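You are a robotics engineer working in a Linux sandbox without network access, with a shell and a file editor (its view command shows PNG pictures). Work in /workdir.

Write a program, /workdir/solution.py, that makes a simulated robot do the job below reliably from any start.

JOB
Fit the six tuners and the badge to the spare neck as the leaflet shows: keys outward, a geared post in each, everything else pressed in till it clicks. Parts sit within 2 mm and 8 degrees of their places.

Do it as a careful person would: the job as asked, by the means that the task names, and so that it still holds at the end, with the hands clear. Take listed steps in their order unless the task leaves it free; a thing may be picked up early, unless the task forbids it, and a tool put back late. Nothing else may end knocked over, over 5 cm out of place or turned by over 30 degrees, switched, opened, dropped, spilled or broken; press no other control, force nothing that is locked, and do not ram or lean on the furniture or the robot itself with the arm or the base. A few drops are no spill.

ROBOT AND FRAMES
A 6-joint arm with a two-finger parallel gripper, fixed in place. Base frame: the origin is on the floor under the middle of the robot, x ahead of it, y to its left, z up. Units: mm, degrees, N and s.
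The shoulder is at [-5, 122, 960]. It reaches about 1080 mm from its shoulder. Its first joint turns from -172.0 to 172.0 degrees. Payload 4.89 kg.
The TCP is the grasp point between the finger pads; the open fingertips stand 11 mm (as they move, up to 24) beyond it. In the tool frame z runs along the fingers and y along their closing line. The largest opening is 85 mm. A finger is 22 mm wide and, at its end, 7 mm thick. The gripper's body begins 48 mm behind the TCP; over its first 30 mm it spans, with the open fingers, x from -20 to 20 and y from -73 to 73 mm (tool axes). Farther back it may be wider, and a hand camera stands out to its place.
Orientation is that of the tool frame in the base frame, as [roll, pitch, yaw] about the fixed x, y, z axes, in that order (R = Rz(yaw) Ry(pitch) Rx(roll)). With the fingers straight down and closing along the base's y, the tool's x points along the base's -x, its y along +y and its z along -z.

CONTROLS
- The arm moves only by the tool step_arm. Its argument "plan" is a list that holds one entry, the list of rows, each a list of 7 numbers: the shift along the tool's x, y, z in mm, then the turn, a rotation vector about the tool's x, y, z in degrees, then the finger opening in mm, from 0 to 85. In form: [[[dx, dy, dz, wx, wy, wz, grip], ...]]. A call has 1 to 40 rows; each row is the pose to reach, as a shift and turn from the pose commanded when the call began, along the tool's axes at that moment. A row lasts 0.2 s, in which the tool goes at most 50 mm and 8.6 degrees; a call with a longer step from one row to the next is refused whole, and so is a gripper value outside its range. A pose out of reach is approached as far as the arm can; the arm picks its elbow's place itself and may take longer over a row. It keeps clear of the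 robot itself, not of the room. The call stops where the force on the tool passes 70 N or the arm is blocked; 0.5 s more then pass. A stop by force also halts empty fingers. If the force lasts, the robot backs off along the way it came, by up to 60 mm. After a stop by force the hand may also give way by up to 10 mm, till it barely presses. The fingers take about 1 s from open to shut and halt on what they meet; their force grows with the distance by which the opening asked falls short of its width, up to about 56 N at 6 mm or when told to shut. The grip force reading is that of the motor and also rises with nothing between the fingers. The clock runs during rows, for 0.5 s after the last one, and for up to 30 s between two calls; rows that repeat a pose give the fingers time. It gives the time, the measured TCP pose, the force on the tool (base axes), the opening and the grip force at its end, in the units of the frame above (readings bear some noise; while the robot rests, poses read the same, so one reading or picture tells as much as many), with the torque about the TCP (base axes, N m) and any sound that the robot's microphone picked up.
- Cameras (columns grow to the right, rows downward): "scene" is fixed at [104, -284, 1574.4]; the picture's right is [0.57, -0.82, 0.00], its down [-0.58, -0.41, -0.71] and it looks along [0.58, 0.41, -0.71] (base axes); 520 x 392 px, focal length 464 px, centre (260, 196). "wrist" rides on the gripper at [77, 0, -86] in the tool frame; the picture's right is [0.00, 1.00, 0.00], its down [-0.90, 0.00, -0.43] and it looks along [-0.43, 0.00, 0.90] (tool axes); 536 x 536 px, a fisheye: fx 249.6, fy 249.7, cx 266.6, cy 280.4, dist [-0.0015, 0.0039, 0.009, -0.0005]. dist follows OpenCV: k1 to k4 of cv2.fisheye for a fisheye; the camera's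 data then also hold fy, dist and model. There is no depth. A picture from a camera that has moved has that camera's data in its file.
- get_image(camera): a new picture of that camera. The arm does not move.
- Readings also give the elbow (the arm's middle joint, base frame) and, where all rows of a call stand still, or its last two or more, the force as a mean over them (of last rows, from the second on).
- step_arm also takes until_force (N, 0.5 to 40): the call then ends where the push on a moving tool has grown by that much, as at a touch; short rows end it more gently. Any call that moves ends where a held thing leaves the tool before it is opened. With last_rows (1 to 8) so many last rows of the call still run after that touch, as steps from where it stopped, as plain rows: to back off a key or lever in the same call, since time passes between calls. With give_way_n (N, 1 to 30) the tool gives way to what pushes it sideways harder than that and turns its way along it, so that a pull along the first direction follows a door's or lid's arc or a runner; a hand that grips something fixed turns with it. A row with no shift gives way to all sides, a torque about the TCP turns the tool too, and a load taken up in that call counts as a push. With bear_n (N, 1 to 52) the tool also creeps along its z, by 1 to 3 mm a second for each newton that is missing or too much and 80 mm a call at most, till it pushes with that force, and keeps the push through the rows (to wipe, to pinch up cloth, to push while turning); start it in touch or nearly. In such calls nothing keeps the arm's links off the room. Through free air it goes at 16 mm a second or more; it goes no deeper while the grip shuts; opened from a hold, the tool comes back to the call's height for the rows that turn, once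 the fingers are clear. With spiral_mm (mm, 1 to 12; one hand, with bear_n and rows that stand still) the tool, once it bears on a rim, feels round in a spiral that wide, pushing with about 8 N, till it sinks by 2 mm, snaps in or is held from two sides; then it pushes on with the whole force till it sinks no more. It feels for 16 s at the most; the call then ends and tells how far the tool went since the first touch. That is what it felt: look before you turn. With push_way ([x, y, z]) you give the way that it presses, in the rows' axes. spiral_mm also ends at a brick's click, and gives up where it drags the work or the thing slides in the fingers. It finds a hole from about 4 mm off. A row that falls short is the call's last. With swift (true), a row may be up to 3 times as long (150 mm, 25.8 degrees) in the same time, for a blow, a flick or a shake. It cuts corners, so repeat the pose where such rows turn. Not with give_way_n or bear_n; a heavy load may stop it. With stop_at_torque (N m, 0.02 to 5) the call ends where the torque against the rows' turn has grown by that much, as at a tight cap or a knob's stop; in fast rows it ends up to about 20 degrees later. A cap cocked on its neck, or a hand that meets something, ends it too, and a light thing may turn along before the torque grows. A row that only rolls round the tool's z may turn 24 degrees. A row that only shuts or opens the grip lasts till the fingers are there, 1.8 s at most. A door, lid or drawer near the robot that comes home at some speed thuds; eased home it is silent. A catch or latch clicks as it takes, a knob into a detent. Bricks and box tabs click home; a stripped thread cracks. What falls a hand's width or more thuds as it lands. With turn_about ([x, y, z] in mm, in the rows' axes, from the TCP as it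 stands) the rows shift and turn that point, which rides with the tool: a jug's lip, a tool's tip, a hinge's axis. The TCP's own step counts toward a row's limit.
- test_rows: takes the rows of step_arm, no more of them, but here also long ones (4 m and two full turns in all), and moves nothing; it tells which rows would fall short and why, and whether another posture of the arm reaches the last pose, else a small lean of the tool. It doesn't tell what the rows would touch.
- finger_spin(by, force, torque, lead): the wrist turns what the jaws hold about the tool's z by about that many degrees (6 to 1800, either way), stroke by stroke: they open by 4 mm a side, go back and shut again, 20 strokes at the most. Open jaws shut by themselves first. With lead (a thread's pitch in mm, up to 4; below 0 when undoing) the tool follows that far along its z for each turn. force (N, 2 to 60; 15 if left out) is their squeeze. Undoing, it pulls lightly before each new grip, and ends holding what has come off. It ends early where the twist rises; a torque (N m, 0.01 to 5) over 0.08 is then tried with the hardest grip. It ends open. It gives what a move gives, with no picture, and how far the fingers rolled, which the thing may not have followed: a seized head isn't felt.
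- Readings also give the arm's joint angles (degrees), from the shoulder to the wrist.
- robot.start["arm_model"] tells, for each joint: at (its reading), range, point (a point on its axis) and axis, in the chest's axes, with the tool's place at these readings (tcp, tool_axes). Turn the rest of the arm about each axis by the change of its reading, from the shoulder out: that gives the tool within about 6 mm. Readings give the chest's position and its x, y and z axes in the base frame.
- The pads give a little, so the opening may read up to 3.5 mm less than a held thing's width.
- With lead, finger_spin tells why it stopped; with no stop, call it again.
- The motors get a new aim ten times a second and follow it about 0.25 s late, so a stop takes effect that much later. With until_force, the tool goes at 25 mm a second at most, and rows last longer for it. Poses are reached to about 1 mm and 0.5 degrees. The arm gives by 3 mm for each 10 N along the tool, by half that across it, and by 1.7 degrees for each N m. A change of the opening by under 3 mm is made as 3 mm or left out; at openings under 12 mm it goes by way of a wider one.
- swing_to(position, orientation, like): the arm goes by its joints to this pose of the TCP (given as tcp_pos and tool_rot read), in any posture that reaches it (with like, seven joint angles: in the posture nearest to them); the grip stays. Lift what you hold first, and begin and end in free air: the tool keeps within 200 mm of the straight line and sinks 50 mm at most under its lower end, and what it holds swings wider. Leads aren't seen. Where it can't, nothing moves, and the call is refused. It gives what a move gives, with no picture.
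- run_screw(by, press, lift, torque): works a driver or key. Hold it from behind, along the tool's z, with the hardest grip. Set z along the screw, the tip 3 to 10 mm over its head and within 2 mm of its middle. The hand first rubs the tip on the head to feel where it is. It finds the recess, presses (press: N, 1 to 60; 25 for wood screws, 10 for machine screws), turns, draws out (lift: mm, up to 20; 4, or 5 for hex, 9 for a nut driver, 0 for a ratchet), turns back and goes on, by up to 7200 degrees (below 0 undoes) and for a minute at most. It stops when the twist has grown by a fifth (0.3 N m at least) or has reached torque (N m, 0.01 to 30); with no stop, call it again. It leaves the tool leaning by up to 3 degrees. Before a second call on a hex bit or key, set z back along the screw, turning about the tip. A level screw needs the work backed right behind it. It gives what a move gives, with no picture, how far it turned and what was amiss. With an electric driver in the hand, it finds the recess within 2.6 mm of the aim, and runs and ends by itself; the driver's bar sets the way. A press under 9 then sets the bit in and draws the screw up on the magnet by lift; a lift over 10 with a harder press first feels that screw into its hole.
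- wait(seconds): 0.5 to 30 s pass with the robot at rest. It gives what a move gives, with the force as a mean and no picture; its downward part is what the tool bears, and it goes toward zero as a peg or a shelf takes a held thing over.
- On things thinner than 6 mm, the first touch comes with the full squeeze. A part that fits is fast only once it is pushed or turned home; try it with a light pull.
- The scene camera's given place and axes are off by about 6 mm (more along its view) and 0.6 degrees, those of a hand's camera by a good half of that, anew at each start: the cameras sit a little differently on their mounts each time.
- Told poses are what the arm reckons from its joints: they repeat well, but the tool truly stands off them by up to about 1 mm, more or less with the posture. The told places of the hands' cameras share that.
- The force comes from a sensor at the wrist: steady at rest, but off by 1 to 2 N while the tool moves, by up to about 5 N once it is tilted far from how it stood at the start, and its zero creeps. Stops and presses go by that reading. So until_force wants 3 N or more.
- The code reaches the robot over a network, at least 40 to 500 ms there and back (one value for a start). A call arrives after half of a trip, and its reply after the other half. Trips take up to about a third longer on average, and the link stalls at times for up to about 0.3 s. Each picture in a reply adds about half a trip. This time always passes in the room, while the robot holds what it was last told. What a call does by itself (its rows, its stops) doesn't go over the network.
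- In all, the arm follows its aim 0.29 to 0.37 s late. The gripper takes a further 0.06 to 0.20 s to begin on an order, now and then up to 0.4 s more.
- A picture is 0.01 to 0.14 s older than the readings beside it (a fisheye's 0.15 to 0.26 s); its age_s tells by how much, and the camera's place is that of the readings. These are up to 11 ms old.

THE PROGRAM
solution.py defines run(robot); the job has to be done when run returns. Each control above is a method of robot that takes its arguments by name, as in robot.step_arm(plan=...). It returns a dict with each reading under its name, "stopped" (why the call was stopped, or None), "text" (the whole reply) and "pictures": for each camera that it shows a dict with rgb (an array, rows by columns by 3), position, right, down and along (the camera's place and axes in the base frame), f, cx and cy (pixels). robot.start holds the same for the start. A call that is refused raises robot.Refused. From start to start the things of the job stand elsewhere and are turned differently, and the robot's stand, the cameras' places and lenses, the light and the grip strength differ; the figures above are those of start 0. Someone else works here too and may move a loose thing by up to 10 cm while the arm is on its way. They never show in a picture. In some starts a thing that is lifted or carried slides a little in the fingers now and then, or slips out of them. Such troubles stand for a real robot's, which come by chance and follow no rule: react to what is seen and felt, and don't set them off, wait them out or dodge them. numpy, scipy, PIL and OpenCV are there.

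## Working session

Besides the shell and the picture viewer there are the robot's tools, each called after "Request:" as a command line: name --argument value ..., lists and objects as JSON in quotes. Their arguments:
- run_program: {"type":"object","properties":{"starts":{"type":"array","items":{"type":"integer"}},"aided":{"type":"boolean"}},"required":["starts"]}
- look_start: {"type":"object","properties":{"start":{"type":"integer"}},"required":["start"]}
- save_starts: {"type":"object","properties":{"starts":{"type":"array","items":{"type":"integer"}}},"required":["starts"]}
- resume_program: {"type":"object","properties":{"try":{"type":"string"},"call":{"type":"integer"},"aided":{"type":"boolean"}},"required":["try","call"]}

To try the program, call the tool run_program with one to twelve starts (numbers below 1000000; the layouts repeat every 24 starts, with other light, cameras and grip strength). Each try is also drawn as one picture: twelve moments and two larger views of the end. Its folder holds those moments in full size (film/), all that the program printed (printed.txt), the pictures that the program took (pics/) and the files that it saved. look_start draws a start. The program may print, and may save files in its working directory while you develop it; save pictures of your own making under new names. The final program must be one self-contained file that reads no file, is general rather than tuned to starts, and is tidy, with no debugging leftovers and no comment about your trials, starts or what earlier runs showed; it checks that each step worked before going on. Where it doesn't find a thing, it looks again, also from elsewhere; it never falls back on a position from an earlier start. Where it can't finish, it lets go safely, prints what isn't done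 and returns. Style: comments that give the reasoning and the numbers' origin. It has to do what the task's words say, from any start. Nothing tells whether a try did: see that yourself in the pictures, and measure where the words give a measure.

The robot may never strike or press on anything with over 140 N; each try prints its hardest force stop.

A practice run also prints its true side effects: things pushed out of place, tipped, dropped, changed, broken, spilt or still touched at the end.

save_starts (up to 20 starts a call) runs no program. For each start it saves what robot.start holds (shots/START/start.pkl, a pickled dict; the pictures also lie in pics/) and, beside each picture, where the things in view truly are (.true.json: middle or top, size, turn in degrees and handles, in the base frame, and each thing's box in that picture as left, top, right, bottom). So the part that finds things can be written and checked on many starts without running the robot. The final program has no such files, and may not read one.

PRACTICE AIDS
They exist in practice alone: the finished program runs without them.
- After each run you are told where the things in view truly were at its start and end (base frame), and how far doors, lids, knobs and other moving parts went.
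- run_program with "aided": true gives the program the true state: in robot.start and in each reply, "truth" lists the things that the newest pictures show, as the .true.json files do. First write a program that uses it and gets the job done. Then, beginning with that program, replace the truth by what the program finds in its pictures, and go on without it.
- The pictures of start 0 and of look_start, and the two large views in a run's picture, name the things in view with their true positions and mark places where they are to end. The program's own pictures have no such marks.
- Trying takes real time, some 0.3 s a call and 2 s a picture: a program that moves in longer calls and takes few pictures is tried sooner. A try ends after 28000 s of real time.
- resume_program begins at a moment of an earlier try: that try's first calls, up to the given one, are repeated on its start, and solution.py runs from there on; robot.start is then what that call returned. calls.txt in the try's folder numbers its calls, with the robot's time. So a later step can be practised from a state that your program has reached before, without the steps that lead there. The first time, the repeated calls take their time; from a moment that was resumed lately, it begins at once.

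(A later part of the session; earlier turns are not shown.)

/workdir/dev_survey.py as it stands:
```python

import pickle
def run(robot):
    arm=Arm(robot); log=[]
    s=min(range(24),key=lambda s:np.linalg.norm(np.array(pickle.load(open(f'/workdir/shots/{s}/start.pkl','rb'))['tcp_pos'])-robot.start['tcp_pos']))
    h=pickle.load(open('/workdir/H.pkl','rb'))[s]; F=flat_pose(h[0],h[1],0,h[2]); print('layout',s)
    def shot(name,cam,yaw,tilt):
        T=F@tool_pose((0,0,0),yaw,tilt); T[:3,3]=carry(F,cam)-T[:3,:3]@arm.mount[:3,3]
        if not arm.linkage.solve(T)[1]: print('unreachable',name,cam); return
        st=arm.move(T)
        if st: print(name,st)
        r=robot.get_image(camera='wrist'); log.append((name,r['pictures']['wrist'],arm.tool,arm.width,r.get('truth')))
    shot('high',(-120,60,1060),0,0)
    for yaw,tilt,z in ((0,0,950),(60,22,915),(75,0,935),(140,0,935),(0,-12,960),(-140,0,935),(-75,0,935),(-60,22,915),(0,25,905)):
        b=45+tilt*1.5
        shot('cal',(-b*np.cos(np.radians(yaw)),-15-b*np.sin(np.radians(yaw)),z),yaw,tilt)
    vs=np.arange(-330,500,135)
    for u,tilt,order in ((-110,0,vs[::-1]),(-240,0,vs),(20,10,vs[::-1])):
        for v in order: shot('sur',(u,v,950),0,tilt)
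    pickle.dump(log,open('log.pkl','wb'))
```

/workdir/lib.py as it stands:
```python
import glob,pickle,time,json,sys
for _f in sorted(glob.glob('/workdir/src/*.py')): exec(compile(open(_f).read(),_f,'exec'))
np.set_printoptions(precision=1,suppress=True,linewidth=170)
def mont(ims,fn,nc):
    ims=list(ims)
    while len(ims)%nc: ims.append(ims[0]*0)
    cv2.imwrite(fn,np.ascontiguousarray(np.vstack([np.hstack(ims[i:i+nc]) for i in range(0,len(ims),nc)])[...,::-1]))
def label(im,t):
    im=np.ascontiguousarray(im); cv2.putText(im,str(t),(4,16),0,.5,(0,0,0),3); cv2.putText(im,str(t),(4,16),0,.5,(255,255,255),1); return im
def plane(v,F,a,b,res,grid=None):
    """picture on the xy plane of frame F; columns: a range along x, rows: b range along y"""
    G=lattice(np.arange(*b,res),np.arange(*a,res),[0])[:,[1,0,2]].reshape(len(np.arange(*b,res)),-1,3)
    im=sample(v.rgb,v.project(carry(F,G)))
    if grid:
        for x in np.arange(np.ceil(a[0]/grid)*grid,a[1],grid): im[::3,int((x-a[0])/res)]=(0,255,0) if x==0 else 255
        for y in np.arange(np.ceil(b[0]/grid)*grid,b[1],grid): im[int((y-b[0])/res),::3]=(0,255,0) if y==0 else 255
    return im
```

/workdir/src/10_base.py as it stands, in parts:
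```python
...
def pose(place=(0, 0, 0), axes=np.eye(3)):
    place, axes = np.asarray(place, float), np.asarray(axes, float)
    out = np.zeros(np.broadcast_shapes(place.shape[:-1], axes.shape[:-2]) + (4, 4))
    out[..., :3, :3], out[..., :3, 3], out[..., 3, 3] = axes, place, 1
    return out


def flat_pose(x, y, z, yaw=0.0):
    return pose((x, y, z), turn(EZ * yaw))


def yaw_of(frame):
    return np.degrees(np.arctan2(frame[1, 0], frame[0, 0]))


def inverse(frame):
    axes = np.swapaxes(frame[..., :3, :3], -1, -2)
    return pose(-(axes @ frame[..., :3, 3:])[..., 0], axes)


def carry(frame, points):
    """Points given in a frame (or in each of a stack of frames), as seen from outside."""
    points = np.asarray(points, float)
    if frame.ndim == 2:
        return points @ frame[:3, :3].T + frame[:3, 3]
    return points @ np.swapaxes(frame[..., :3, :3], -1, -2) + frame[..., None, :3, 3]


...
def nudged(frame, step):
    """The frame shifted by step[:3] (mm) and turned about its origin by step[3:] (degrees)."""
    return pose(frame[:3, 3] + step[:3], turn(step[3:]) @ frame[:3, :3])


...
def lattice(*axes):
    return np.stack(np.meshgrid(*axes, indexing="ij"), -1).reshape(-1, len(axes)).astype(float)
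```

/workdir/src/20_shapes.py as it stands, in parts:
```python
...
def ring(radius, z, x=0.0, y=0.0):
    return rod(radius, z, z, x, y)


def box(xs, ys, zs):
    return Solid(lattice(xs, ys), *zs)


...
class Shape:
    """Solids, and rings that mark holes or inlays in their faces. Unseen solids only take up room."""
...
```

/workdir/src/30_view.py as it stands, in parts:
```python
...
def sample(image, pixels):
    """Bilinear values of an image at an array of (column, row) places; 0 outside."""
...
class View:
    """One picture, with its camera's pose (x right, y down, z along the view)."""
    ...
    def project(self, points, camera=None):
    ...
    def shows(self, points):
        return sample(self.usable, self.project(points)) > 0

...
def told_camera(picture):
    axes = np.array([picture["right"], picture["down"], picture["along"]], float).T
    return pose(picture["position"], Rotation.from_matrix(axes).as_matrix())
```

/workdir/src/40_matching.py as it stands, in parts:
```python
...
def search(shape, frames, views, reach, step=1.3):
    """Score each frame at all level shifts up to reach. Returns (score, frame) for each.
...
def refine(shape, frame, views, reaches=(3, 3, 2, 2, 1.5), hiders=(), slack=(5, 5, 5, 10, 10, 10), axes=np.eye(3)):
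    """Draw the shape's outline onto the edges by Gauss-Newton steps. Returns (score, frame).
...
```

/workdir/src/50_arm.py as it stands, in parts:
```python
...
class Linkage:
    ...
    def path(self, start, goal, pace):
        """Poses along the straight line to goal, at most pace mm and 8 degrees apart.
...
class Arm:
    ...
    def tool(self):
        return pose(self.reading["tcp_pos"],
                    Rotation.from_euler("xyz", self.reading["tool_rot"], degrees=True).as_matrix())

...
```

```bash
cd /workdir; cat > mkcal.py <<'E'
from lib import *
from scipy.optimize import least_squares
np.set_printoptions(precision=2)
H=pickle.load(open('H.pkl','rb'))
BORES=lattice([-22,22],[-44.1,0,44.1]); 
HOLES=Shape([],[ring(4.7,0,x,y) for x,y in BORES]+[ring(6,0,0,-83.1)]+[ring(1.55,0,x-4*np.sign(x),y+12) for x,y in BORES],spacing=1.3,unseen=[box((-40,40),(-90,60),(-10,-5))])
marks=np.c_[np.vstack([BORES,[0,-83.1]]),np.zeros(7)]
out={}
for s in range(24):
    fn=glob.glob(f'runs/008_start{s}/log.pkl')+glob.glob(f'runs/010_start{s}/log.pkl')
    if not fn: continue
    st=pickle.load(open(f'shots/{s}/start.pkl','rb')); T0=pose(st['tcp_pos'],Rotation.from_euler('xyz',st['tool_rot'],degrees=True).as_matrix())
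    mount=inverse(T0)@told_camera(st['pictures']['wrist'])
    L=pickle.load(open(fn[0],'rb'))
    V=[View(p,T@mount,T,w) for n,p,T,w,tr in L if n=='cal']
    px=[];sc=[]
    a,F=search(HOLES,np.array([flat_pose(*H[s][:2],789,H[s][2]+d) for d in np.arange(-5,5.1,1)]),V[:1],60); F0=F[a.argmax()]
    for v in V:
        a,F=search(HOLES,np.array([F0@flat_pose(0,0,0,d) for d in np.arange(-3,3.1,1)]),[v],18)
        b,F=refine(HOLES,F[a.argmax()],[v],slack=(5,5,5,1,1,3)); px.append(v.project(carry(F,marks))); sc.append((a.max(),b))
    def head(x): return nudged(F0,np.r_[x[6:9],0,0,x[9]])
    def f(x): return np.concatenate([(v.project(carry(head(x),marks),v.tool@nudged(mount,x[:6]))-p)[v.shows(carry(F0,marks))].ravel() for v,p in zip(V,px)])
    r=least_squares(f,np.zeros(10),loss='soft_l1',f_scale=.3); F=head(r.x); M=nudged(mount,r.x[:6])
    print(s,np.min(sc,0),'mount',r.x[:6],'head',F[:3,3],'%.2f'%yaw_of(F),'rms %.2f'%r.fun.std())
    out[s]=(M,F,fn[0])
pickle.dump(out,open('MF.pkl','wb'))
E
python3 mkcal.py
cat >> lib.py <<'E'
def survey(s,kinds=('sur','cal','high')):
    M,F,fn=pickle.load(open('/workdir/MF.pkl','rb'))[s]; L=pickle.load(open('/workdir/'+fn,'rb'))
    tr={}
    for x in L:
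        for t in x[4] or []: tr[(t['name'],tuple(np.round(np.array(t['centre'])/6)))]=t
    T=[]
    for t in tr.values():
        if not any(u['name']==t['name'] and np.linalg.norm(np.subtract(u['centre'],t['centre']))<5 for u in T): T.append(t)
    return F,[View(p,T_@M,T_,w) for n,p,T_,w,_ in L if n in kinds],T
def mosaic(V,F,a,b,z,res,grid=None,power=6):
    G=lattice(np.arange(*b,res),np.arange(*a,res),[z])[:,[1,0,2]].reshape(len(np.arange(*b,res)),-1,3); X=carry(F,G); S=0;W=1e-30
    for v in V:
        uv=v.project(X); w=sample(v.usable,uv)*(100/np.linalg.norm(X-v.eye,axis=2))**power; S=S+w[...,None]*sample(v.rgb,uv); W=W+w
    im=np.uint8(255*(S/W[...,None]/255)**.7)
    if grid:
        for x in np.arange(np.ceil(a[0]/grid)*grid,a[1],grid): im[::4,int((x-a[0])/res)]=(0,255,0) if x==0 else 255
        for y in np.arange(np.ceil(b[0]/grid)*grid,b[1],grid): im[int((y-b[0])/res),::4]=(0,255,0) if y==0 else 255
    return im
E
cat src/10_base.py src/20_shapes.py src/30_view.py src/50_arm.py dev_survey.py > solution.py
```

```text
0 [0.57 0.72] mount [-1.9   2.61 -0.86 -0.37  0.28 -0.11] head [765.3   99.37 789.43] 0.13 rms 0.19
1 [0.53 0.77] mount [-2.51 -1.76  1.1  -0.14  0.57  0.06] head [715.12 249.93 789.42] -0.04 rms 0.13
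2 [0.55 0.7 ] mount [ 0.26 -3.05 -3.19 -0.21  0.39 -0.32] head [764.76 150.05 788.53] -0.01 rms 0.22
3 [0.58 0.7 ] mount [-4.3   4.11  2.46  0.    0.17  0.39] head [814.96 150.1  788.73] -0.22 rms 0.26
4 [0.59 0.75] mount [-0.58 -0.1   0.57  0.11 -0.01 -0.68] head [764.13 199.84 788.91] 0.36 rms 0.20
5 [0.58 0.75] mount [ 0.14 -2.44  1.27 -0.25  0.24 -0.52] head [665.   199.71 789.01] 0.20 rms 0.19
6 [0.55 0.68] mount [-1.32  0.79  0.11 -0.65 -0.3  -0.7 ] head [765.15 250.05 789.16] 0.33 rms 0.24
7 [0.54 0.74] mount [ 1.17  1.05  2.48 -0.27  0.   -0.36] head [765.04 249.08 788.79] 0.22 rms 0.31
8 [0.54 0.76] mount [-2.84 -2.31  0.33 -0.12 -0.34 -0.19] head [ 611.76 -328.49  788.81] -45.09 rms 0.14
9 [0.52 0.76] mount [ 2.06  6.33  3.    0.06  0.16 -0.38] head [815.11 149.78 788.77] 0.31 rms 0.24
10 [0.61 0.8 ] mount [ 2.38  0.75  0.57  0.07  0.12 -0.06] head [815.09 100.24 788.93] 0.02 rms 0.24
11 [0.58 0.76] mount [-1.68  1.14 -2.04  0.13 -0.08  0.1 ] head [665.03 249.71 789.43] 0.13 rms 0.18
```

Request:
run_program --starts '[12,13,14,15,16,17,18,19,20,21,22,23]' --aided true

```text
start 12: the program ran to its end; ended at 66 s after 54 calls; force stops 0; side effects: none; picture: runs/010_start12/film.png
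truly, at the start (base frame, mm): geared post middle [585.0, -312.0, 762.0], turned -177.0 degrees; geared post middle [633.0, -187.0, 762.0], turned -12.0 degrees; geared post middle [462.0, -385.0, 762.0], turned 138.0 degrees; geared post middle [591.0, -239.0, 762.0], turned 97.0 degrees; geared post middle [728.0, -549.0, 762.0], turned -28.0 degrees; geared post middle [392.0, -497.0, 762.0], turned -39.0 degrees; treble tuner middle [607.0, -431.0, 752.0], turned -161.0 degrees; treble tuner middle [742.0, -216.0, 762.0], turned -135.0 degrees; treble tuner middle [900.0, -189.0, 752.0], turned -13.0 degrees; bass tuner middle [1008.0, -19.0, 750.0], turned -174.0 degrees; bass tuner middle [798.0, -457.0, 752.0], turned -58.0 degrees; bass tuner middle [682.0, -227.0, 762.0], turned -135.0 degrees; tuner cap middle [446.0, -476.0, 763.0], turned -131.0 degrees; tuner cap middle [479.0, -504.0, 763.0], turned -131.0 degrees; tuner cap middle [511.0, -532.0, 763.0], turned -131.0 degrees; tuner cap middle [544.0, -560.0, 763.0], turned -131.0 degrees
truly, at the end (base frame, mm): geared post middle [585.0, -312.0, 762.0], turned -177.0 degrees; geared post middle [633.0, -187.0, 762.0], turned -12.0 degrees; geared post middle [462.0, -385.0, 762.0], turned 138.0 degrees; geared post middle [591.0, -239.0, 762.0], turned 97.0 degrees; geared post middle [728.0, -549.0, 762.0], turned -28.0 degrees; treble tuner middle [607.0, -431.0, 752.0], turned -161.0 degrees; treble tuner middle [742.0, -216.0, 762.0], turned -135.0 degrees; treble tuner middle [900.0, -189.0, 752.0], turned -13.0 degrees; bass tuner middle [1008.0, -19.0, 750.0], turned -174.0 degrees; bass tuner middle [798.0, -457.0, 752.0], turned -58.0 degrees; bass tuner middle [682.0, -227.0,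 762.0], turned -135.0 degrees; tuner cap middle [446.0, -476.0, 763.0], turned -131.0 degrees; tuner cap middle [479.0, -504.0, 763.0], turned -131.0 degrees; tuner cap middle [511.0, -532.0, 763.0], turned -131.0 degrees; tuner cap middle [544.0, -560.0, 763.0], turned -131.0 degrees; tuner cap middle [576.0, -588.0, 763.0], turned -131.0 degrees
layout 12
unreachable sur (-110, np.int64(480), 950)
unreachable sur (20, np.int64(480), 950)
unreachable sur (20, np.int64(345), 950)
unreachable sur (20, np.int64(210), 950)

start 13: the program ran to its end; ended at 65 s after 56 calls; force stops 0; side effects: none; picture: runs/010_start13/film.png
truly, at the start (base frame, mm): geared post middle [699.0, 529.0, 762.0], turned -69.0 degrees; geared post middle [656.0, 569.0, 762.0], turned 100.0 degrees; geared post middle [689.0, 384.0, 762.0], turned 30.0 degrees; geared post middle [454.0, 808.0, 762.0], turned 90.0 degrees; geared post middle [641.0, 376.0, 762.0], turned 63.0 degrees; geared post middle [385.0, 616.0, 762.0], turned 120.0 degrees; treble tuner middle [58.0, 838.0, 750.0], turned 143.0 degrees; treble tuner middle [270.0, 614.0, 762.0], turned -47.0 degrees; treble tuner middle [438.0, 733.0, 752.0], turned 3.0 degrees; bass tuner middle [177.0, 664.0, 762.0], turned -47.0 degrees; bass tuner middle [164.0, 839.0, 752.0], turned 129.0 degrees; bass tuner middle [249.0, 747.0, 752.0], turned -134.0 degrees; tuner cap middle [475.0, 339.0, 763.0], turned -47.0 degrees; tuner cap middle [506.0, 369.0, 763.0], turned -47.0 degrees; tuner cap middle [538.0, 398.0, 763.0], turned -47.0 degrees; tuner cap middle [569.0, 428.0, 763.0], turned -47.0 degrees
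truly, at the end (base frame, mm): geared post middle [699.0, 529.0, 762.0], turned -69.0 degrees; geared post middle [656.0, 569.0, 762.0], turned 100.0 degrees; geared post middle [689.0, 384.0, 762.0], turned 30.0 degrees; geared post middle [454.0, 808.0, 762.0], turned 90.0 degrees; geared post middle [641.0, 376.0, 762.0], turned 63.0 degrees; geared post middle [385.0, 616.0, 762.0], turned 120.0 degrees; treble tuner middle [58.0, 838.0, 750.0], turned 143.0 degrees; treble tuner middle [270.0, 614.0, 762.0], turned -47.0 degrees; treble tuner middle [438.0, 733.0, 752.0], turned 3.0 degrees; bass tuner middle [177.0, 664.0, 762.0], turned -47.0 degrees; bass tuner middle [164.0, 839.0, 752.0], turned 129.0 degrees; bass tuner middle [249.0, 747.0, 752.0], turned -134.0 degrees; tuner cap middle [538.0, 398.0, 763.0], turned -47.0 degrees; tuner cap middle [569.0, 428.0, 763.0], turned -47.0 degrees; tuner cap middle [600.0, 457.0, 763.0], turned -47.0 degrees; tuner cap middle [631.0, 487.0, 763.0], turned -47.0 degrees
layout 13
unreachable sur (-110, np.int64(480), 950)
unreachable sur (20, np.int64(480), 950)
unreachable sur (20, np.int64(345), 950)

start 14: the program ran to its end; ended at 83 s after 60 calls; force stops 0; side effects: none; picture: runs/010_start14/film.png
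truly, at the start (base frame, mm): geared post middle [598.0, 124.0, 762.0], turned -173.0 degrees; geared post middle [818.0, -12.0, 762.0], turned -110.0 degrees; geared post middle [648.0, -11.0, 762.0], turned 100.0 degrees; geared post middle [512.0, -9.0, 762.0], turned 33.0 degrees; geared post middle [936.0, 106.0, 762.0], turned -148.0 degrees; geared post middle [533.0, -126.0, 762.0], turned 54.0 degrees; treble tuner middle [710.0, 433.0, 752.0], turned -80.0 degrees; treble tuner middle [530.0, 490.0, 750.0], turned 2.0 degrees; treble tuner middle [632.0, 180.0, 762.0], turned -90.0 degrees; bass tuner middle [612.0, 535.0, 752.0], turned -157.0 degrees; bass tuner middle [598.0, 330.0, 762.0], turned -90.0 degrees; bass tuner middle [704.0, 146.0, 750.0], turned 1.0 degrees; tuner cap middle [616.0, -115.0, 763.0], turned -90.0 degrees; tuner cap middle [659.0, -115.0, 763.0], turned -90.0 degrees; tuner cap middle [702.0, -116.0, 763.0], turned -90.0 degrees; tuner cap middle [745.0, -116.0, 763.0], turned -90.0 degrees
truly, at the end (base frame, mm): geared post middle [818.0, -12.0, 762.0], turned -110.0 degrees; geared post middle [512.0, -9.0, 762.0], turned 33.0 degrees; geared post middle [936.0, 106.0, 762.0], turned -148.0 degrees; geared post middle [533.0, -126.0, 762.0], turned 54.0 degrees; treble tuner middle [710.0, 433.0, 752.0], turned -80.0 degrees; bass tuner middle [612.0, 535.0, 752.0], turned -157.0 degrees; bass tuner middle [598.0, 330.0, 762.0], turned -90.0 degrees; bass tuner middle [704.0, 146.0, 750.0], turned 1.0 degrees; tuner cap middle [616.0, -115.0, 763.0], turned -90.0 degrees; tuner cap middle [659.0, -115.0, 763.0], turned -90.0 degrees; tuner cap middle [702.0, -116.0, 763.0], turned -90.0 degrees; tuner cap middle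 [745.0, -116.0, 763.0], turned -90.0 degrees; tuner cap middle [788.0, -116.0, 763.0], turned -90.0 degrees; tuner cap middle [831.0, -117.0, 763.0], turned -90.0 degrees; patch chart middle [984.0, -385.0, 908.0], turned -90.0 degrees; blue lead middle [681.0, -278.0, 743.0]
layout 14
unreachable sur (20, np.int64(480), 950)

start 15: the program ran to its end; ended at 79 s after 56 calls; force stops 0; side effects: none; picture: runs/010_start15/film.png
truly, at the start (base frame, mm): geared post middle [485.0, -215.0, 762.0], turned 138.0 degrees; geared post middle [399.0, -263.0, 762.0], turned 143.0 degrees; geared post middle [668.0, -592.0, 762.0], turned 148.0 degrees; geared post middle [731.0, -179.0, 762.0], turned 2.0 degrees; geared post middle [499.0, -313.0, 766.0], turned 43.0 degrees; treble tuner middle [828.0, 50.0, 762.0], turned -129.0 degrees; treble tuner middle [970.0, 110.0, 752.0], turned -100.0 degrees; treble tuner middle [765.0, -367.0, 752.0], turned 102.0 degrees; bass tuner middle [770.0, 33.0, 762.0], turned -129.0 degrees; bass tuner middle [855.0, -84.0, 752.0], turned 58.0 degrees; bass tuner middle [640.0, -266.0, 752.0], turned -21.0 degrees; tuner cap middle [428.0, -353.0, 763.0], turned -128.0 degrees; tuner cap middle [461.0, -379.0, 763.0], turned -128.0 degrees; tuner cap middle [495.0, -406.0, 763.0], turned -128.0 degrees; tuner cap middle [529.0, -432.0, 763.0], turned -128.0 degrees; tuner cap middle [563.0, -459.0, 763.0], turned -128.0 degrees
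truly, at the end (base frame, mm): geared post middle [821.0, -271.0, 745.0], turned -105.0 degrees; geared post middle [485.0, -215.0, 762.0], turned 138.0 degrees; geared post middle [399.0, -263.0, 762.0], turned 143.0 degrees; geared post middle [668.0, -592.0, 762.0], turned 148.0 degrees; geared post middle [499.0, -313.0, 766.0], turned 43.0 degrees; treble tuner middle [828.0, 50.0, 762.0], turned -129.0 degrees; treble tuner middle [970.0, 110.0, 752.0], turned -100.0 degrees; treble tuner middle [765.0, -367.0, 752.0], turned 102.0 degrees; bass tuner middle [855.0, -84.0, 752.0], turned 58.0 degrees; tuner cap middle [428.0, -353.0, 763.0], turned -128.0 degrees; tuner cap middle [461.0, -379.0, 763.0], turned -128.0 degrees; tuner cap middle [495.0, -406.0, 763.0], turned -128.0 degrees; tuner cap middle [529.0, -432.0, 763.0], turned -128.0 degrees; tuner cap middle [563.0, -459.0, 763.0], turned -128.0 degrees; tuner cap middle [597.0, -486.0, 763.0], turned -128.0 degrees; patch chart middle [530.0, -791.0, 908.0], turned -135.0 degrees
layout 15
unreachable sur (-110, np.int64(480), 950)
unreachable sur (20, np.int64(480), 950)
unreachable sur (20, np.int64(345), 950)

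start 16: the program ran to its end; ended at 67 s after 50 calls; force stops 0; side effects: none; picture: runs/010_start16/film.png
truly, at the start (base frame, mm): geared post middle [861.0, -67.0, 762.0], turned -88.0 degrees; geared post middle [931.0, -105.0, 762.0], turned 157.0 degrees; geared post middle [660.0, 27.0, 762.0], turned 8.0 degrees; geared post middle [928.0, 221.0, 762.0], turned 57.0 degrees; geared post middle [784.0, 197.0, 762.0], turned 101.0 degrees; geared post middle [958.0, 337.0, 762.0], turned 18.0 degrees; treble tuner middle [809.0, 574.0, 752.0], turned -77.0 degrees; treble tuner middle [727.0, 372.0, 762.0], turned -90.0 degrees; treble tuner middle [727.0, 272.0, 762.0], turned -90.0 degrees; bass tuner middle [804.0, 498.0, 752.0], turned -13.0 degrees; bass tuner middle [795.0, 284.0, 752.0], turned 162.0 degrees; bass tuner middle [616.0, 253.0, 752.0], turned 164.0 degrees; tuner cap middle [706.0, -2.0, 763.0], turned -95.0 degrees; tuner cap middle [749.0, -6.0, 763.0], turned -95.0 degrees; tuner cap middle [792.0, -9.0, 763.0], turned -95.0 degrees; tuner cap middle [835.0, -13.0, 763.0], turned -95.0 degrees
truly, at the end (base frame, mm): geared post middle [861.0, -67.0, 762.0], turned -88.0 degrees; geared post middle [931.0, -105.0, 762.0], turned 157.0 degrees; geared post middle [660.0, 27.0, 762.0], turned 8.0 degrees; geared post middle [928.0, 221.0, 762.0], turned 57.0 degrees; geared post middle [958.0, 337.0, 762.0], turned 18.0 degrees; treble tuner middle [809.0, 574.0, 752.0], turned -77.0 degrees; bass tuner middle [804.0, 498.0, 752.0], turned -13.0 degrees; tuner cap middle [706.0, -2.0, 763.0], turned -95.0 degrees; tuner cap middle [749.0, -6.0, 763.0], turned -95.0 degrees; tuner cap middle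 [792.0, -9.0, 763.0], turned -95.0 degrees; tuner cap middle [835.0, -13.0, 763.0], turned -95.0 degrees; tuner cap middle [878.0, -16.0, 763.0], turned -95.0 degrees; tuner cap middle [920.0, -20.0, 763.0], turned -95.0 degrees; patch chart middle [1084.0, -285.0, 908.0], turned -90.0 degrees; blue lead middle [781.0, -178.0, 743.0]; drum sampler middle [895.0, -360.0, 779.0], turned -90.0 degrees
layout 16
unreachable sur (-110, np.int64(480), 950)
unreachable sur (-110, np.int64(345), 950)
unreachable sur (-240, np.int64(480), 950)
unreachable sur (20, np.int64(480), 950)
unreachable sur (20, np.int64(345), 950)
unreachable sur (20, np.int64(210), 950)

start 17: the program ran to its end; ended at 61 s after 50 calls; force stops 0; side effects: none; picture: runs/010_start17/film.png
truly, at the start (base frame, mm): geared post middle [570.0, 179.0, 762.0], turned -123.0 degrees; geared post middle [594.0, 299.0, 762.0], turned 59.0 degrees; geared post middle [714.0, 346.0, 762.0], turned 145.0 degrees; geared post middle [612.0, 192.0, 762.0], turned -6.0 degrees; geared post middle [535.0, 133.0, 762.0], turned -162.0 degrees; geared post middle [704.0, 245.0, 762.0], turned 85.0 degrees; treble tuner middle [697.0, 615.0, 752.0], turned -52.0 degrees; treble tuner middle [596.0, 473.0, 762.0], turned -86.0 degrees; treble tuner middle [604.0, 373.0, 762.0], turned -86.0 degrees; bass tuner middle [555.0, 570.0, 762.0], turned -86.0 degrees; bass tuner middle [653.0, 762.0, 752.0], turned -123.0 degrees; bass tuner middle [703.0, 490.0, 750.0], turned -92.0 degrees; tuner cap middle [592.0, 69.0, 763.0], turned -89.0 degrees; tuner cap middle [635.0, 70.0, 763.0], turned -89.0 degrees; tuner cap middle [678.0, 70.0, 763.0], turned -89.0 degrees; tuner cap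 middle [721.0, 71.0, 763.0], turned -89.0 degrees
truly, at the end (base frame, mm): geared post middle [714.0, 346.0, 762.0], turned 145.0 degrees; geared post middle [704.0, 245.0, 762.0], turned 85.0 degrees; bass tuner middle [703.0, 490.0, 750.0], turned -92.0 degrees; tuner cap middle [678.0, 70.0, 763.0], turned -89.0 degrees; tuner cap middle [721.0, 71.0, 763.0], turned -89.0 degrees; tuner cap middle [764.0, 71.0, 763.0], turned -89.0 degrees; tuner cap middle [807.0, 71.0, 763.0], turned -89.0 degrees; pearl badge middle [705.0, 437.0, 747.0], turned 3.0 degrees; patch chart middle [984.0, -185.0, 908.0], turned -90.0 degrees; blue lead middle [681.0, -78.0, 743.0]; gear holder middle [699.0, 95.0, 760.0], turned -89.0 degrees; drum sampler middle [795.0, -260.0, 779.0], turned -90.0 degrees; blue plug middle [697.0, -216.0, 747.0], turned 0.0 degrees; red lead middle [619.0, -78.0, 743.0]; leaflet middle [1034.0, 308.0, 873.0], turned -91.0 degrees
layout 17
unreachable sur (-110, np.int64(480), 950)
unreachable sur (-110, np.int64(345), 950)
unreachable sur (-240, np.int64(480), 950)
unreachable sur (20, np.int64(480), 950)
unreachable sur (20, np.int64(345), 950)
unreachable sur (20, np.int64(210), 950)

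start 18: the program ran to its end; ended at 63 s after 58 calls; force stops 0; side effects: none; picture: runs/010_start18/film.png
truly, at the start (base frame, mm): geared post middle [743.0, -356.0, 762.0], turned 40.0 degrees; geared post middle [481.0, -223.0, 762.0], turned 68.0 degrees; geared post middle [559.0, -293.0, 762.0], turned 135.0 degrees; geared post middle [771.0, -321.0, 762.0], turned 128.0 degrees; geared post middle [520.0, -542.0, 762.0], turned 42.0 degrees; geared post middle [701.0, -335.0, 762.0], turned -130.0 degrees; treble tuner middle [817.0, -59.0, 752.0], turned -22.0 degrees; treble tuner middle [537.0, -98.0, 750.0], turned 53.0 degrees; treble tuner middle [791.0, -228.0, 750.0], turned -145.0 degrees; bass tuner middle [704.0, -151.0, 750.0], turned -35.0 degrees; bass tuner middle [668.0, 88.0, 752.0], turned 130.0 degrees; bass tuner middle [610.0, -214.0, 750.0], turned -45.0 degrees; tuner cap middle [407.0, -304.0, 763.0], turned -135.0 degrees; tuner cap middle [437.0, -334.0, 763.0], turned -135.0 degrees; tuner cap middle [468.0, -364.0, 763.0], turned -135.0 degrees; tuner cap middle [498.0, -395.0, 763.0], turned -135.0 degrees
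truly, at the end (base frame, mm): geared post middle [743.0, -356.0, 762.0], turned 40.0 degrees; geared post middle [481.0, -223.0, 762.0], turned 68.0 degrees; geared post middle [559.0, -293.0, 762.0], turned 135.0 degrees; geared post middle [771.0, -321.0, 762.0], turned 128.0 degrees; geared post middle [520.0, -542.0, 762.0], turned 42.0 degrees; geared post middle [701.0, -335.0, 762.0], turned -130.0 degrees; treble tuner middle [537.0, -98.0, 750.0], turned 53.0 degrees; treble tuner middle [791.0, -228.0, 750.0], turned -145.0 degrees; tuner cap middle [407.0, -304.0, 763.0], turned -135.0 degrees; tuner cap middle [437.0, -334.0, 763.0], turned -135.0 degrees; tuner cap middle [468.0, -364.0, 763.0], turned -135.0 degrees; tuner cap middle [498.0, -395.0, 763.0], turned -135.0 degrees; tuner cap middle [529.0, -425.0, 763.0], turned -135.0 degrees; tuner cap middle [559.0, -456.0, 763.0], turned -135.0 degrees; pearl badge middle [459.0, -188.0, 747.0], turned 55.0 degrees; patch chart middle [494.0, -755.0, 908.0], turned -135.0 degrees
layout 18
unreachable sur (-110, np.int64(480), 950)
unreachable sur (20, np.int64(480), 950)

start 19: the program ran to its end; ended at 67 s after 60 calls; force stops 0; side effects: none; picture: runs/010_start19/film.png
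truly, at the start (base frame, mm): geared post middle [651.0, 105.0, 762.0], turned 64.0 degrees; geared post middle [800.0, -92.0, 762.0], turned 96.0 degrees; geared post middle [762.0, 300.0, 762.0], turned -15.0 degrees; geared post middle [634.0, 319.0, 762.0], turned -164.0 degrees; geared post middle [813.0, 59.0, 762.0], turned 16.0 degrees; geared post middle [643.0, 141.0, 762.0], turned 139.0 degrees; treble tuner middle [657.0, 512.0, 752.0], turned -67.0 degrees; treble tuner middle [462.0, 455.0, 752.0], turned -154.0 degrees; treble tuner middle [478.0, 270.0, 750.0], turned 7.0 degrees; bass tuner middle [636.0, 441.0, 752.0], turned -179.0 degrees; bass tuner middle [543.0, 422.0, 762.0], turned -90.0 degrees; bass tuner middle [781.0, 243.0, 752.0], turned -168.0 degrees; tuner cap middle [553.0, -27.0, 763.0], turned -90.0 degrees; tuner cap middle [596.0, -27.0, 763.0], turned -90.0 degrees; tuner cap middle [639.0, -27.0, 763.0], turned -90.0 degrees; tuner cap middle [682.0, -27.0, 763.0], turned -90.0 degrees
truly, at the end (base frame, mm): geared post middle [651.0, 105.0, 762.0], turned 64.0 degrees; geared post middle [800.0, -92.0, 762.0], turned 96.0 degrees; geared post middle [762.0, 300.0, 762.0], turned -15.0 degrees; geared post middle [634.0, 319.0, 762.0], turned -164.0 degrees; geared post middle [813.0, 59.0, 762.0], turned 16.0 degrees; geared post middle [643.0, 141.0, 762.0], turned 139.0 degrees; treble tuner middle [657.0, 512.0, 752.0], turned -67.0 degrees; treble tuner middle [462.0, 455.0, 752.0], turned -154.0 degrees; treble tuner middle [478.0, 270.0, 750.0], turned 7.0 degrees; bass tuner middle [636.0, 441.0, 752.0], turned -179.0 degrees; bass tuner middle [543.0, 422.0, 762.0], turned -90.0 degrees; bass tuner middle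 [781.0, 243.0, 752.0], turned -168.0 degrees; tuner cap middle [553.0, -27.0, 763.0], turned -90.0 degrees; tuner cap middle [596.0, -27.0, 763.0], turned -90.0 degrees; tuner cap middle [639.0, -27.0, 763.0], turned -90.0 degrees; tuner cap middle [682.0, -27.0, 763.0], turned -90.0 degrees
layout 19
unreachable sur (20, np.int64(480), 950)

start 20: the program ran to its end; ended at 68 s after 56 calls; force stops 0; side effects: none; picture: runs/010_start20/film.png
truly, at the start (base frame, mm): geared post middle [791.0, 62.0, 762.0], turned 68.0 degrees; geared post middle [828.0, 174.0, 762.0], turned -170.0 degrees; geared post middle [899.0, -9.0, 762.0], turned 112.0 degrees; geared post middle [565.0, 214.0, 762.0], turned -31.0 degrees; geared post middle [911.0, 46.0, 762.0], turned -55.0 degrees; geared post middle [586.0, 59.0, 762.0], turned 80.0 degrees; treble tuner middle [627.0, 522.0, 762.0], turned -90.0 degrees; treble tuner middle [627.0, 372.0, 762.0], turned -90.0 degrees; treble tuner middle [704.0, 372.0, 752.0], turned 16.0 degrees; bass tuner middle [651.0, 606.0, 752.0], turned -178.0 degrees; bass tuner middle [521.0, 234.0, 750.0], turned -4.0 degrees; bass tuner middle [532.0, 1.0, 750.0], turned -102.0 degrees; tuner cap middle [610.0, -47.0, 763.0], turned -89.0 degrees; tuner cap middle [653.0, -46.0, 763.0], turned -89.0 degrees; tuner cap middle [696.0, -45.0, 763.0], turned -89.0 degrees; tuner cap middle [739.0, -44.0, 763.0], turned -89.0 degrees
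truly, at the end (base frame, mm): geared post middle [791.0, 62.0, 762.0], turned 68.0 degrees; geared post middle [828.0, 174.0, 762.0], turned -170.0 degrees; geared post middle [899.0, -9.0, 762.0], turned 112.0 degrees; geared post middle [565.0, 214.0, 762.0], turned -31.0 degrees; geared post middle [911.0, 46.0, 762.0], turned -55.0 degrees; geared post middle [586.0, 59.0, 762.0], turned 80.0 degrees; treble tuner middle [627.0, 372.0, 762.0], turned -90.0 degrees; treble tuner middle [704.0, 372.0, 752.0], turned 16.0 degrees; bass tuner middle [521.0, 234.0, 750.0], turned -4.0 degrees; bass tuner middle [532.0, 1.0, 750.0], turned -102.0 degrees; tuner cap middle [610.0, -47.0, 763.0], turned -89.0 degrees; tuner cap middle [653.0, -46.0, 763.0], turned -89.0 degrees; tuner cap middle [696.0, -45.0, 763.0], turned -89.0 degrees; tuner cap middle [739.0, -44.0, 763.0], turned -89.0 degrees; tuner cap middle [782.0, -43.0, 763.0], turned -89.0 degrees; tuner cap middle [825.0, -42.0, 763.0], turned -89.0 degrees
layout 20
unreachable sur (-110, np.int64(480), 950)
unreachable sur (20, np.int64(480), 950)
unreachable sur (20, np.int64(345), 950)

start 21: the program ran to its end; ended at 75 s after 60 calls; force stops 0; side effects: none; picture: runs/010_start21/film.png
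truly, at the start (base frame, mm): geared post middle [457.0, 164.0, 762.0], turned 64.0 degrees; geared post middle [619.0, 81.0, 762.0], turned 113.0 degrees; geared post middle [937.0, -105.0, 762.0], turned 24.0 degrees; geared post middle [826.0, 64.0, 762.0], turned 159.0 degrees; geared post middle [785.0, 59.0, 762.0], turned -44.0 degrees; treble tuner middle [600.0, 581.0, 752.0], turned -17.0 degrees; treble tuner middle [577.0, 272.0, 762.0], turned -90.0 degrees; treble tuner middle [477.0, 67.0, 750.0], turned 167.0 degrees; bass tuner middle [463.0, 427.0, 752.0], turned 179.0 degrees; bass tuner middle [635.0, 173.0, 752.0], turned 172.0 degrees; bass tuner middle [643.0, 16.0, 750.0], turned 3.0 degrees; tuner cap middle [537.0, -114.0, 763.0], turned -95.0 degrees; tuner cap middle [580.0, -118.0, 763.0], turned -95.0 degrees; tuner cap middle [623.0, -122.0, 763.0], turned -95.0 degrees; tuner cap middle [665.0, -126.0, 763.0], turned -95.0 degrees; tuner cap middle [708.0, -130.0, 763.0], turned -95.0 degrees
truly, at the end (base frame, mm): geared post middle [770.0, 162.0, 762.0], turned 14.0 degrees; geared post middle [457.0, 164.0, 762.0], turned 64.0 degrees; geared post middle [619.0, 81.0, 762.0], turned 113.0 degrees; geared post middle [937.0, -105.0, 762.0], turned 24.0 degrees; geared post middle [826.0, 64.0, 762.0], turned 159.0 degrees; geared post middle [785.0, 59.0, 762.0], turned -44.0 degrees; treble tuner middle [577.0, 272.0, 762.0], turned -90.0 degrees; treble tuner middle [477.0, 67.0, 750.0], turned 167.0 degrees; bass tuner middle [635.0, 173.0, 752.0], turned 172.0 degrees; bass tuner middle [643.0, 16.0, 750.0], turned 3.0 degrees; tuner cap middle [537.0, -114.0, 763.0], turned -95.0 degrees; tuner cap middle [580.0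, -118.0, 763.0], turned -95.0 degrees; tuner cap middle [623.0, -122.0, 763.0], turned -95.0 degrees; tuner cap middle [665.0, -126.0, 763.0], turned -95.0 degrees; tuner cap middle [708.0, -130.0, 763.0], turned -95.0 degrees; tuner cap middle [751.0, -134.0, 763.0], turned -95.0 degrees
layout 21
unreachable sur (20, np.int64(480), 950)

start 22: the program ran to its end; ended at 61 s after 50 calls; force stops 0; side effects: none; picture: runs/010_start22/film.png
truly, at the start (base frame, mm): geared post middle [637.0, 263.0, 762.0], turned -80.0 degrees; geared post middle [582.0, 77.0, 762.0], turned -148.0 degrees; geared post middle [744.0, 137.0, 762.0], turned -80.0 degrees; geared post middle [632.0, 145.0, 762.0], turned 166.0 degrees; geared post middle [563.0, -1.0, 762.0], turned -147.0 degrees; geared post middle [713.0, 210.0, 762.0], turned -137.0 degrees; treble tuner middle [654.0, 680.0, 750.0], turned 87.0 degrees; treble tuner middle [772.0, 605.0, 752.0], turned 32.0 degrees; treble tuner middle [685.0, 331.0, 762.0], turned -90.0 degrees; bass tuner middle [559.0, 476.0, 752.0], turned 170.0 degrees; bass tuner middle [652.0, 482.0, 762.0], turned -90.0 degrees; bass tuner middle [651.0, 382.0, 762.0], turned -90.0 degrees; tuner cap middle [628.0, 19.0, 763.0], turned -91.0 degrees; tuner cap middle [671.0, 19.0, 763.0], turned -91.0 degrees; tuner cap middle [714.0, 18.0, 763.0], turned -91.0 degrees; tuner cap middle [757.0, 18.0, 763.0], turned -91.0 degrees
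truly, at the end (base frame, mm): geared post middle [744.0, 137.0, 762.0], turned -80.0 degrees; geared post middle [563.0, -1.0, 762.0], turned -147.0 degrees; treble tuner middle [654.0, 680.0, 750.0], turned 87.0 degrees; treble tuner middle [772.0, 605.0, 752.0], turned 32.0 degrees; bass tuner middle [559.0, 476.0, 752.0], turned 170.0 degrees; bass tuner middle [652.0, 482.0, 762.0], turned -90.0 degrees; tuner cap middle [757.0, 18.0, 763.0], turned -91.0 degrees; tuner cap middle [800.0, 17.0, 763.0], turned -91.0 degrees; tuner cap middle [843.0, 17.0, 763.0], turned -91.0 degrees; patch chart middle [1034.0, -235.0, 908.0], turned -90.0 degrees; blue lead middle [731.0, -128.0, 743.0]; gear holder middle [736.0, 42.0, 760.0], turned -91.0 degrees; drum sampler middle [845.0, -310.0, 779.0], turned -90.0 degrees; blue plug middle [747.0, -266.0, 747.0], turned 0.0 degrees; red lead middle [669.0, -128.0, 743.0]; blue plug middle [716.0, -266.0, 747.0], turned 0.0 degrees
layout 22
unreachable sur (-110, np.int64(480), 950)
unreachable sur (-110, np.int64(345), 950)
unreachable sur (-240, np.int64(480), 950)
unreachable sur (20, np.int64(480), 950)
unreachable sur (20, np.int64(345), 950)
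unreachable sur (20, np.int64(210), 950)

start 23: the program ran to its end; ended at 83 s after 60 calls; force stops 0; side effects: none; picture: runs/010_start23/film.png
truly, at the start (base frame, mm): geared post middle [618.0, 40.0, 762.0], turned 42.0 degrees; geared post middle [708.0, -161.0, 762.0], turned 71.0 degrees; geared post middle [583.0, 19.0, 762.0], turned -95.0 degrees; geared post middle [492.0, -53.0, 762.0], turned 60.0 degrees; geared post middle [794.0, 104.0, 762.0], turned 87.0 degrees; geared post middle [552.0, 147.0, 762.0], turned 157.0 degrees; treble tuner middle [574.0, 626.0, 750.0], turned -21.0 degrees; treble tuner middle [639.0, 163.0, 750.0], turned 92.0 degrees; treble tuner middle [655.0, 483.0, 750.0], turned 117.0 degrees; bass tuner middle [659.0, 379.0, 752.0], turned 91.0 degrees; bass tuner middle [464.0, 345.0, 750.0], turned -37.0 degrees; bass tuner middle [468.0, 115.0, 750.0], turned -33.0 degrees; tuner cap middle [541.0, -79.0, 763.0], turned -95.0 degrees; tuner cap middle [584.0, -83.0, 763.0], turned -95.0 degrees; tuner cap middle [627.0, -87.0, 763.0], turned -95.0 degrees; tuner cap middle [670.0, -91.0, 763.0], turned -95.0 degrees
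truly, at the end (base frame, mm): geared post middle [708.0, -161.0, 762.0], turned 71.0 degrees; geared post middle [492.0, -53.0, 762.0], turned 60.0 degrees; geared post middle [794.0, 104.0, 762.0], turned 87.0 degrees; treble tuner middle [574.0, 626.0, 750.0], turned -21.0 degrees; bass tuner middle [468.0, 115.0, 750.0], turned -33.0 degrees; tuner cap middle [541.0, -79.0, 763.0], turned -95.0 degrees; tuner cap middle [584.0, -83.0, 763.0], turned -95.0 degrees; tuner cap middle [627.0, -87.0, 763.0], turned -95.0 degrees; tuner cap middle [670.0, -91.0, 763.0], turned -95.0 degrees; tuner cap middle [712.0, -95.0, 763.0], turned -95.0 degrees; tuner cap middle [755.0, -99.0, 763.0], turned -95.0 degrees; pearl badge middle [494.0, 25.0, 747.0], turned 81.0 degrees; patch chart middle [934.0, -335.0, 908.0], turned -90.0 degrees; blue lead middle [631.0, -228.0, 743.0]; drum sampler middle [745.0, -410.0, 779.0], turned -90.0 degrees; gear holder middle [650.0, -65.0, 760.0], turned -95.0 degrees
layout 23
unreachable sur (20, np.int64(480), 950)
```

```bash
cd /workdir; python3 mkcal.py | tail -12; cat > /tmp/a.py <<'E'
import sys; sys.path.insert(0,'/workdir')
from lib import *
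for s in range(24):
    F,V,T=survey(s); B=inverse(F); o=[]
    for nm in ('leaflet','patch chart','drum sampler','gear holder','pearl badge'):
        for t in T:
            if t['name']==nm: o.append(f"{nm[:5]} {carry(B,t['centre'])[:2].round()} {(t['yaw']-yaw_of(F)+90+180)%360-180:.0f}"+(f" {t['size']}" if s==17 else '')); break
    print(s,'; '.join(o),'| odd:',[(t['name'][:8],t['tilt'],t['centre'][2]) for t in T if ('post' in t['name'] and (t['tilt'] or t['centre'][2]!=762)) or ('tuner' in t['name'] and t['tilt'] not in (0,1,2,21,47)) or ('badge' in t['name'] and (t['tilt'] or t['centre'][2]!=747))or ('cap' in t['name'] and (t['tilt'] or t['centre'][2]!=763))])
    if s==0: print({t['name'] for t in T})
F,V,T=survey(0)
a=mosaic(V,F,(-260,100),(-290,390),-29,.8,50); b=mosaic(V,F,(-260,100),(-290,390),-9,.8,50); c=mosaic(V,F,(-100,260),(-110,570),0,.8,50)
mont([a,b,c],'v/a.png',3)
E
python3 /tmp/a.py
```

```text
12 [0.58 0.71] mount [ 1.27 -2.   -0.85  0.1   0.04 -0.09] head [ 717.73 -434.45  788.84] -45.08 rms 0.17
13 [0.51 0.75] mount [-3.88 -1.08  4.83  0.07 -0.37 -0.77] head [470.29 611.44 788.71] 45.46 rms 0.18
14 [0.51 0.72] mount [ 2.91 -0.46  1.38 -0.28  0.1   0.35] head [765.11 100.34 789.49] 0.03 rms 0.24
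15 [0.38 0.68] mount [-1.98 -2.87  5.26 -0.23  0.05 -0.32] head [ 718.72 -293.03  789.38] -44.58 rms 0.22
16 [0.49 0.71] mount [-2.21  0.97 -2.36 -0.56 -0.35 -0.64] head [864.88 200.18 788.91] 0.30 rms 0.16
17 [0.24 0.39] mount [-2.04 -4.6   6.49  0.11  0.59  0.7 ] head [765.37 299.47 788.74] -0.59 rms 0.92
18 [0.57 0.76] mount [ 0.7  -1.07 -1.2  -0.09 -0.09 -0.41] head [ 681.94 -258.35  789.18] -44.85 rms 0.23
19 [0.55 0.68] mount [ 3.   -1.32 -0.15  0.05 -0.53 -0.07] head [714.75 199.97 789.26] 0.16 rms 0.23
20 [0.62 0.69] mount [-2.75  0.12  1.64  0.14 -0.07  0.23] head [765.15 199.78 788.47] -0.14 rms 0.22
21 [0.58 0.72] mount [ 4.01 -0.69 -1.41 -0.21  0.3  -0.09] head [715.31  99.73 789.15] -0.16 rms 0.23
22 [0.53 0.69] mount [-3.66  0.91  3.64 -0.08 -0.54 -0.27] head [815.16 249.33 789.17] 0.04 rms 0.23
23 [0.38 0.6 ] mount [ 1.31 -4.24  2.54  0.39  0.21 -0.1 ] head [715.23 149.94 789.35] -0.19 rms 0.26
0  | odd: [('geared p', 15, 762.0)]
{'treble tuner', 'bass tuner', 'geared post', 'tuner cap'}
1  | odd: [('treble t', 15, 749.0)]
2  | odd: []
3  | odd: []
4  | odd: []
5  | odd: []
6  | odd: [('treble t', 40, 752.0)]
7  | odd: []
8  | odd: [('treble t', 33, 749.0)]
9  | odd: [('bass tun', 46, 748.0)]
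10  | odd: []
11 pearl [-224. -249.] -29 | odd: []
12  | odd: []
13  | odd: []
14  | odd: []
15  | odd: [('geared p', 85, 745.0), ('geared p', 1, 766.0)]
16  | odd: []
17  | odd: []
18  | odd: []
19  | odd: []
20  | odd: []
21  | odd: []
22  | odd: []
23  | odd: []
```

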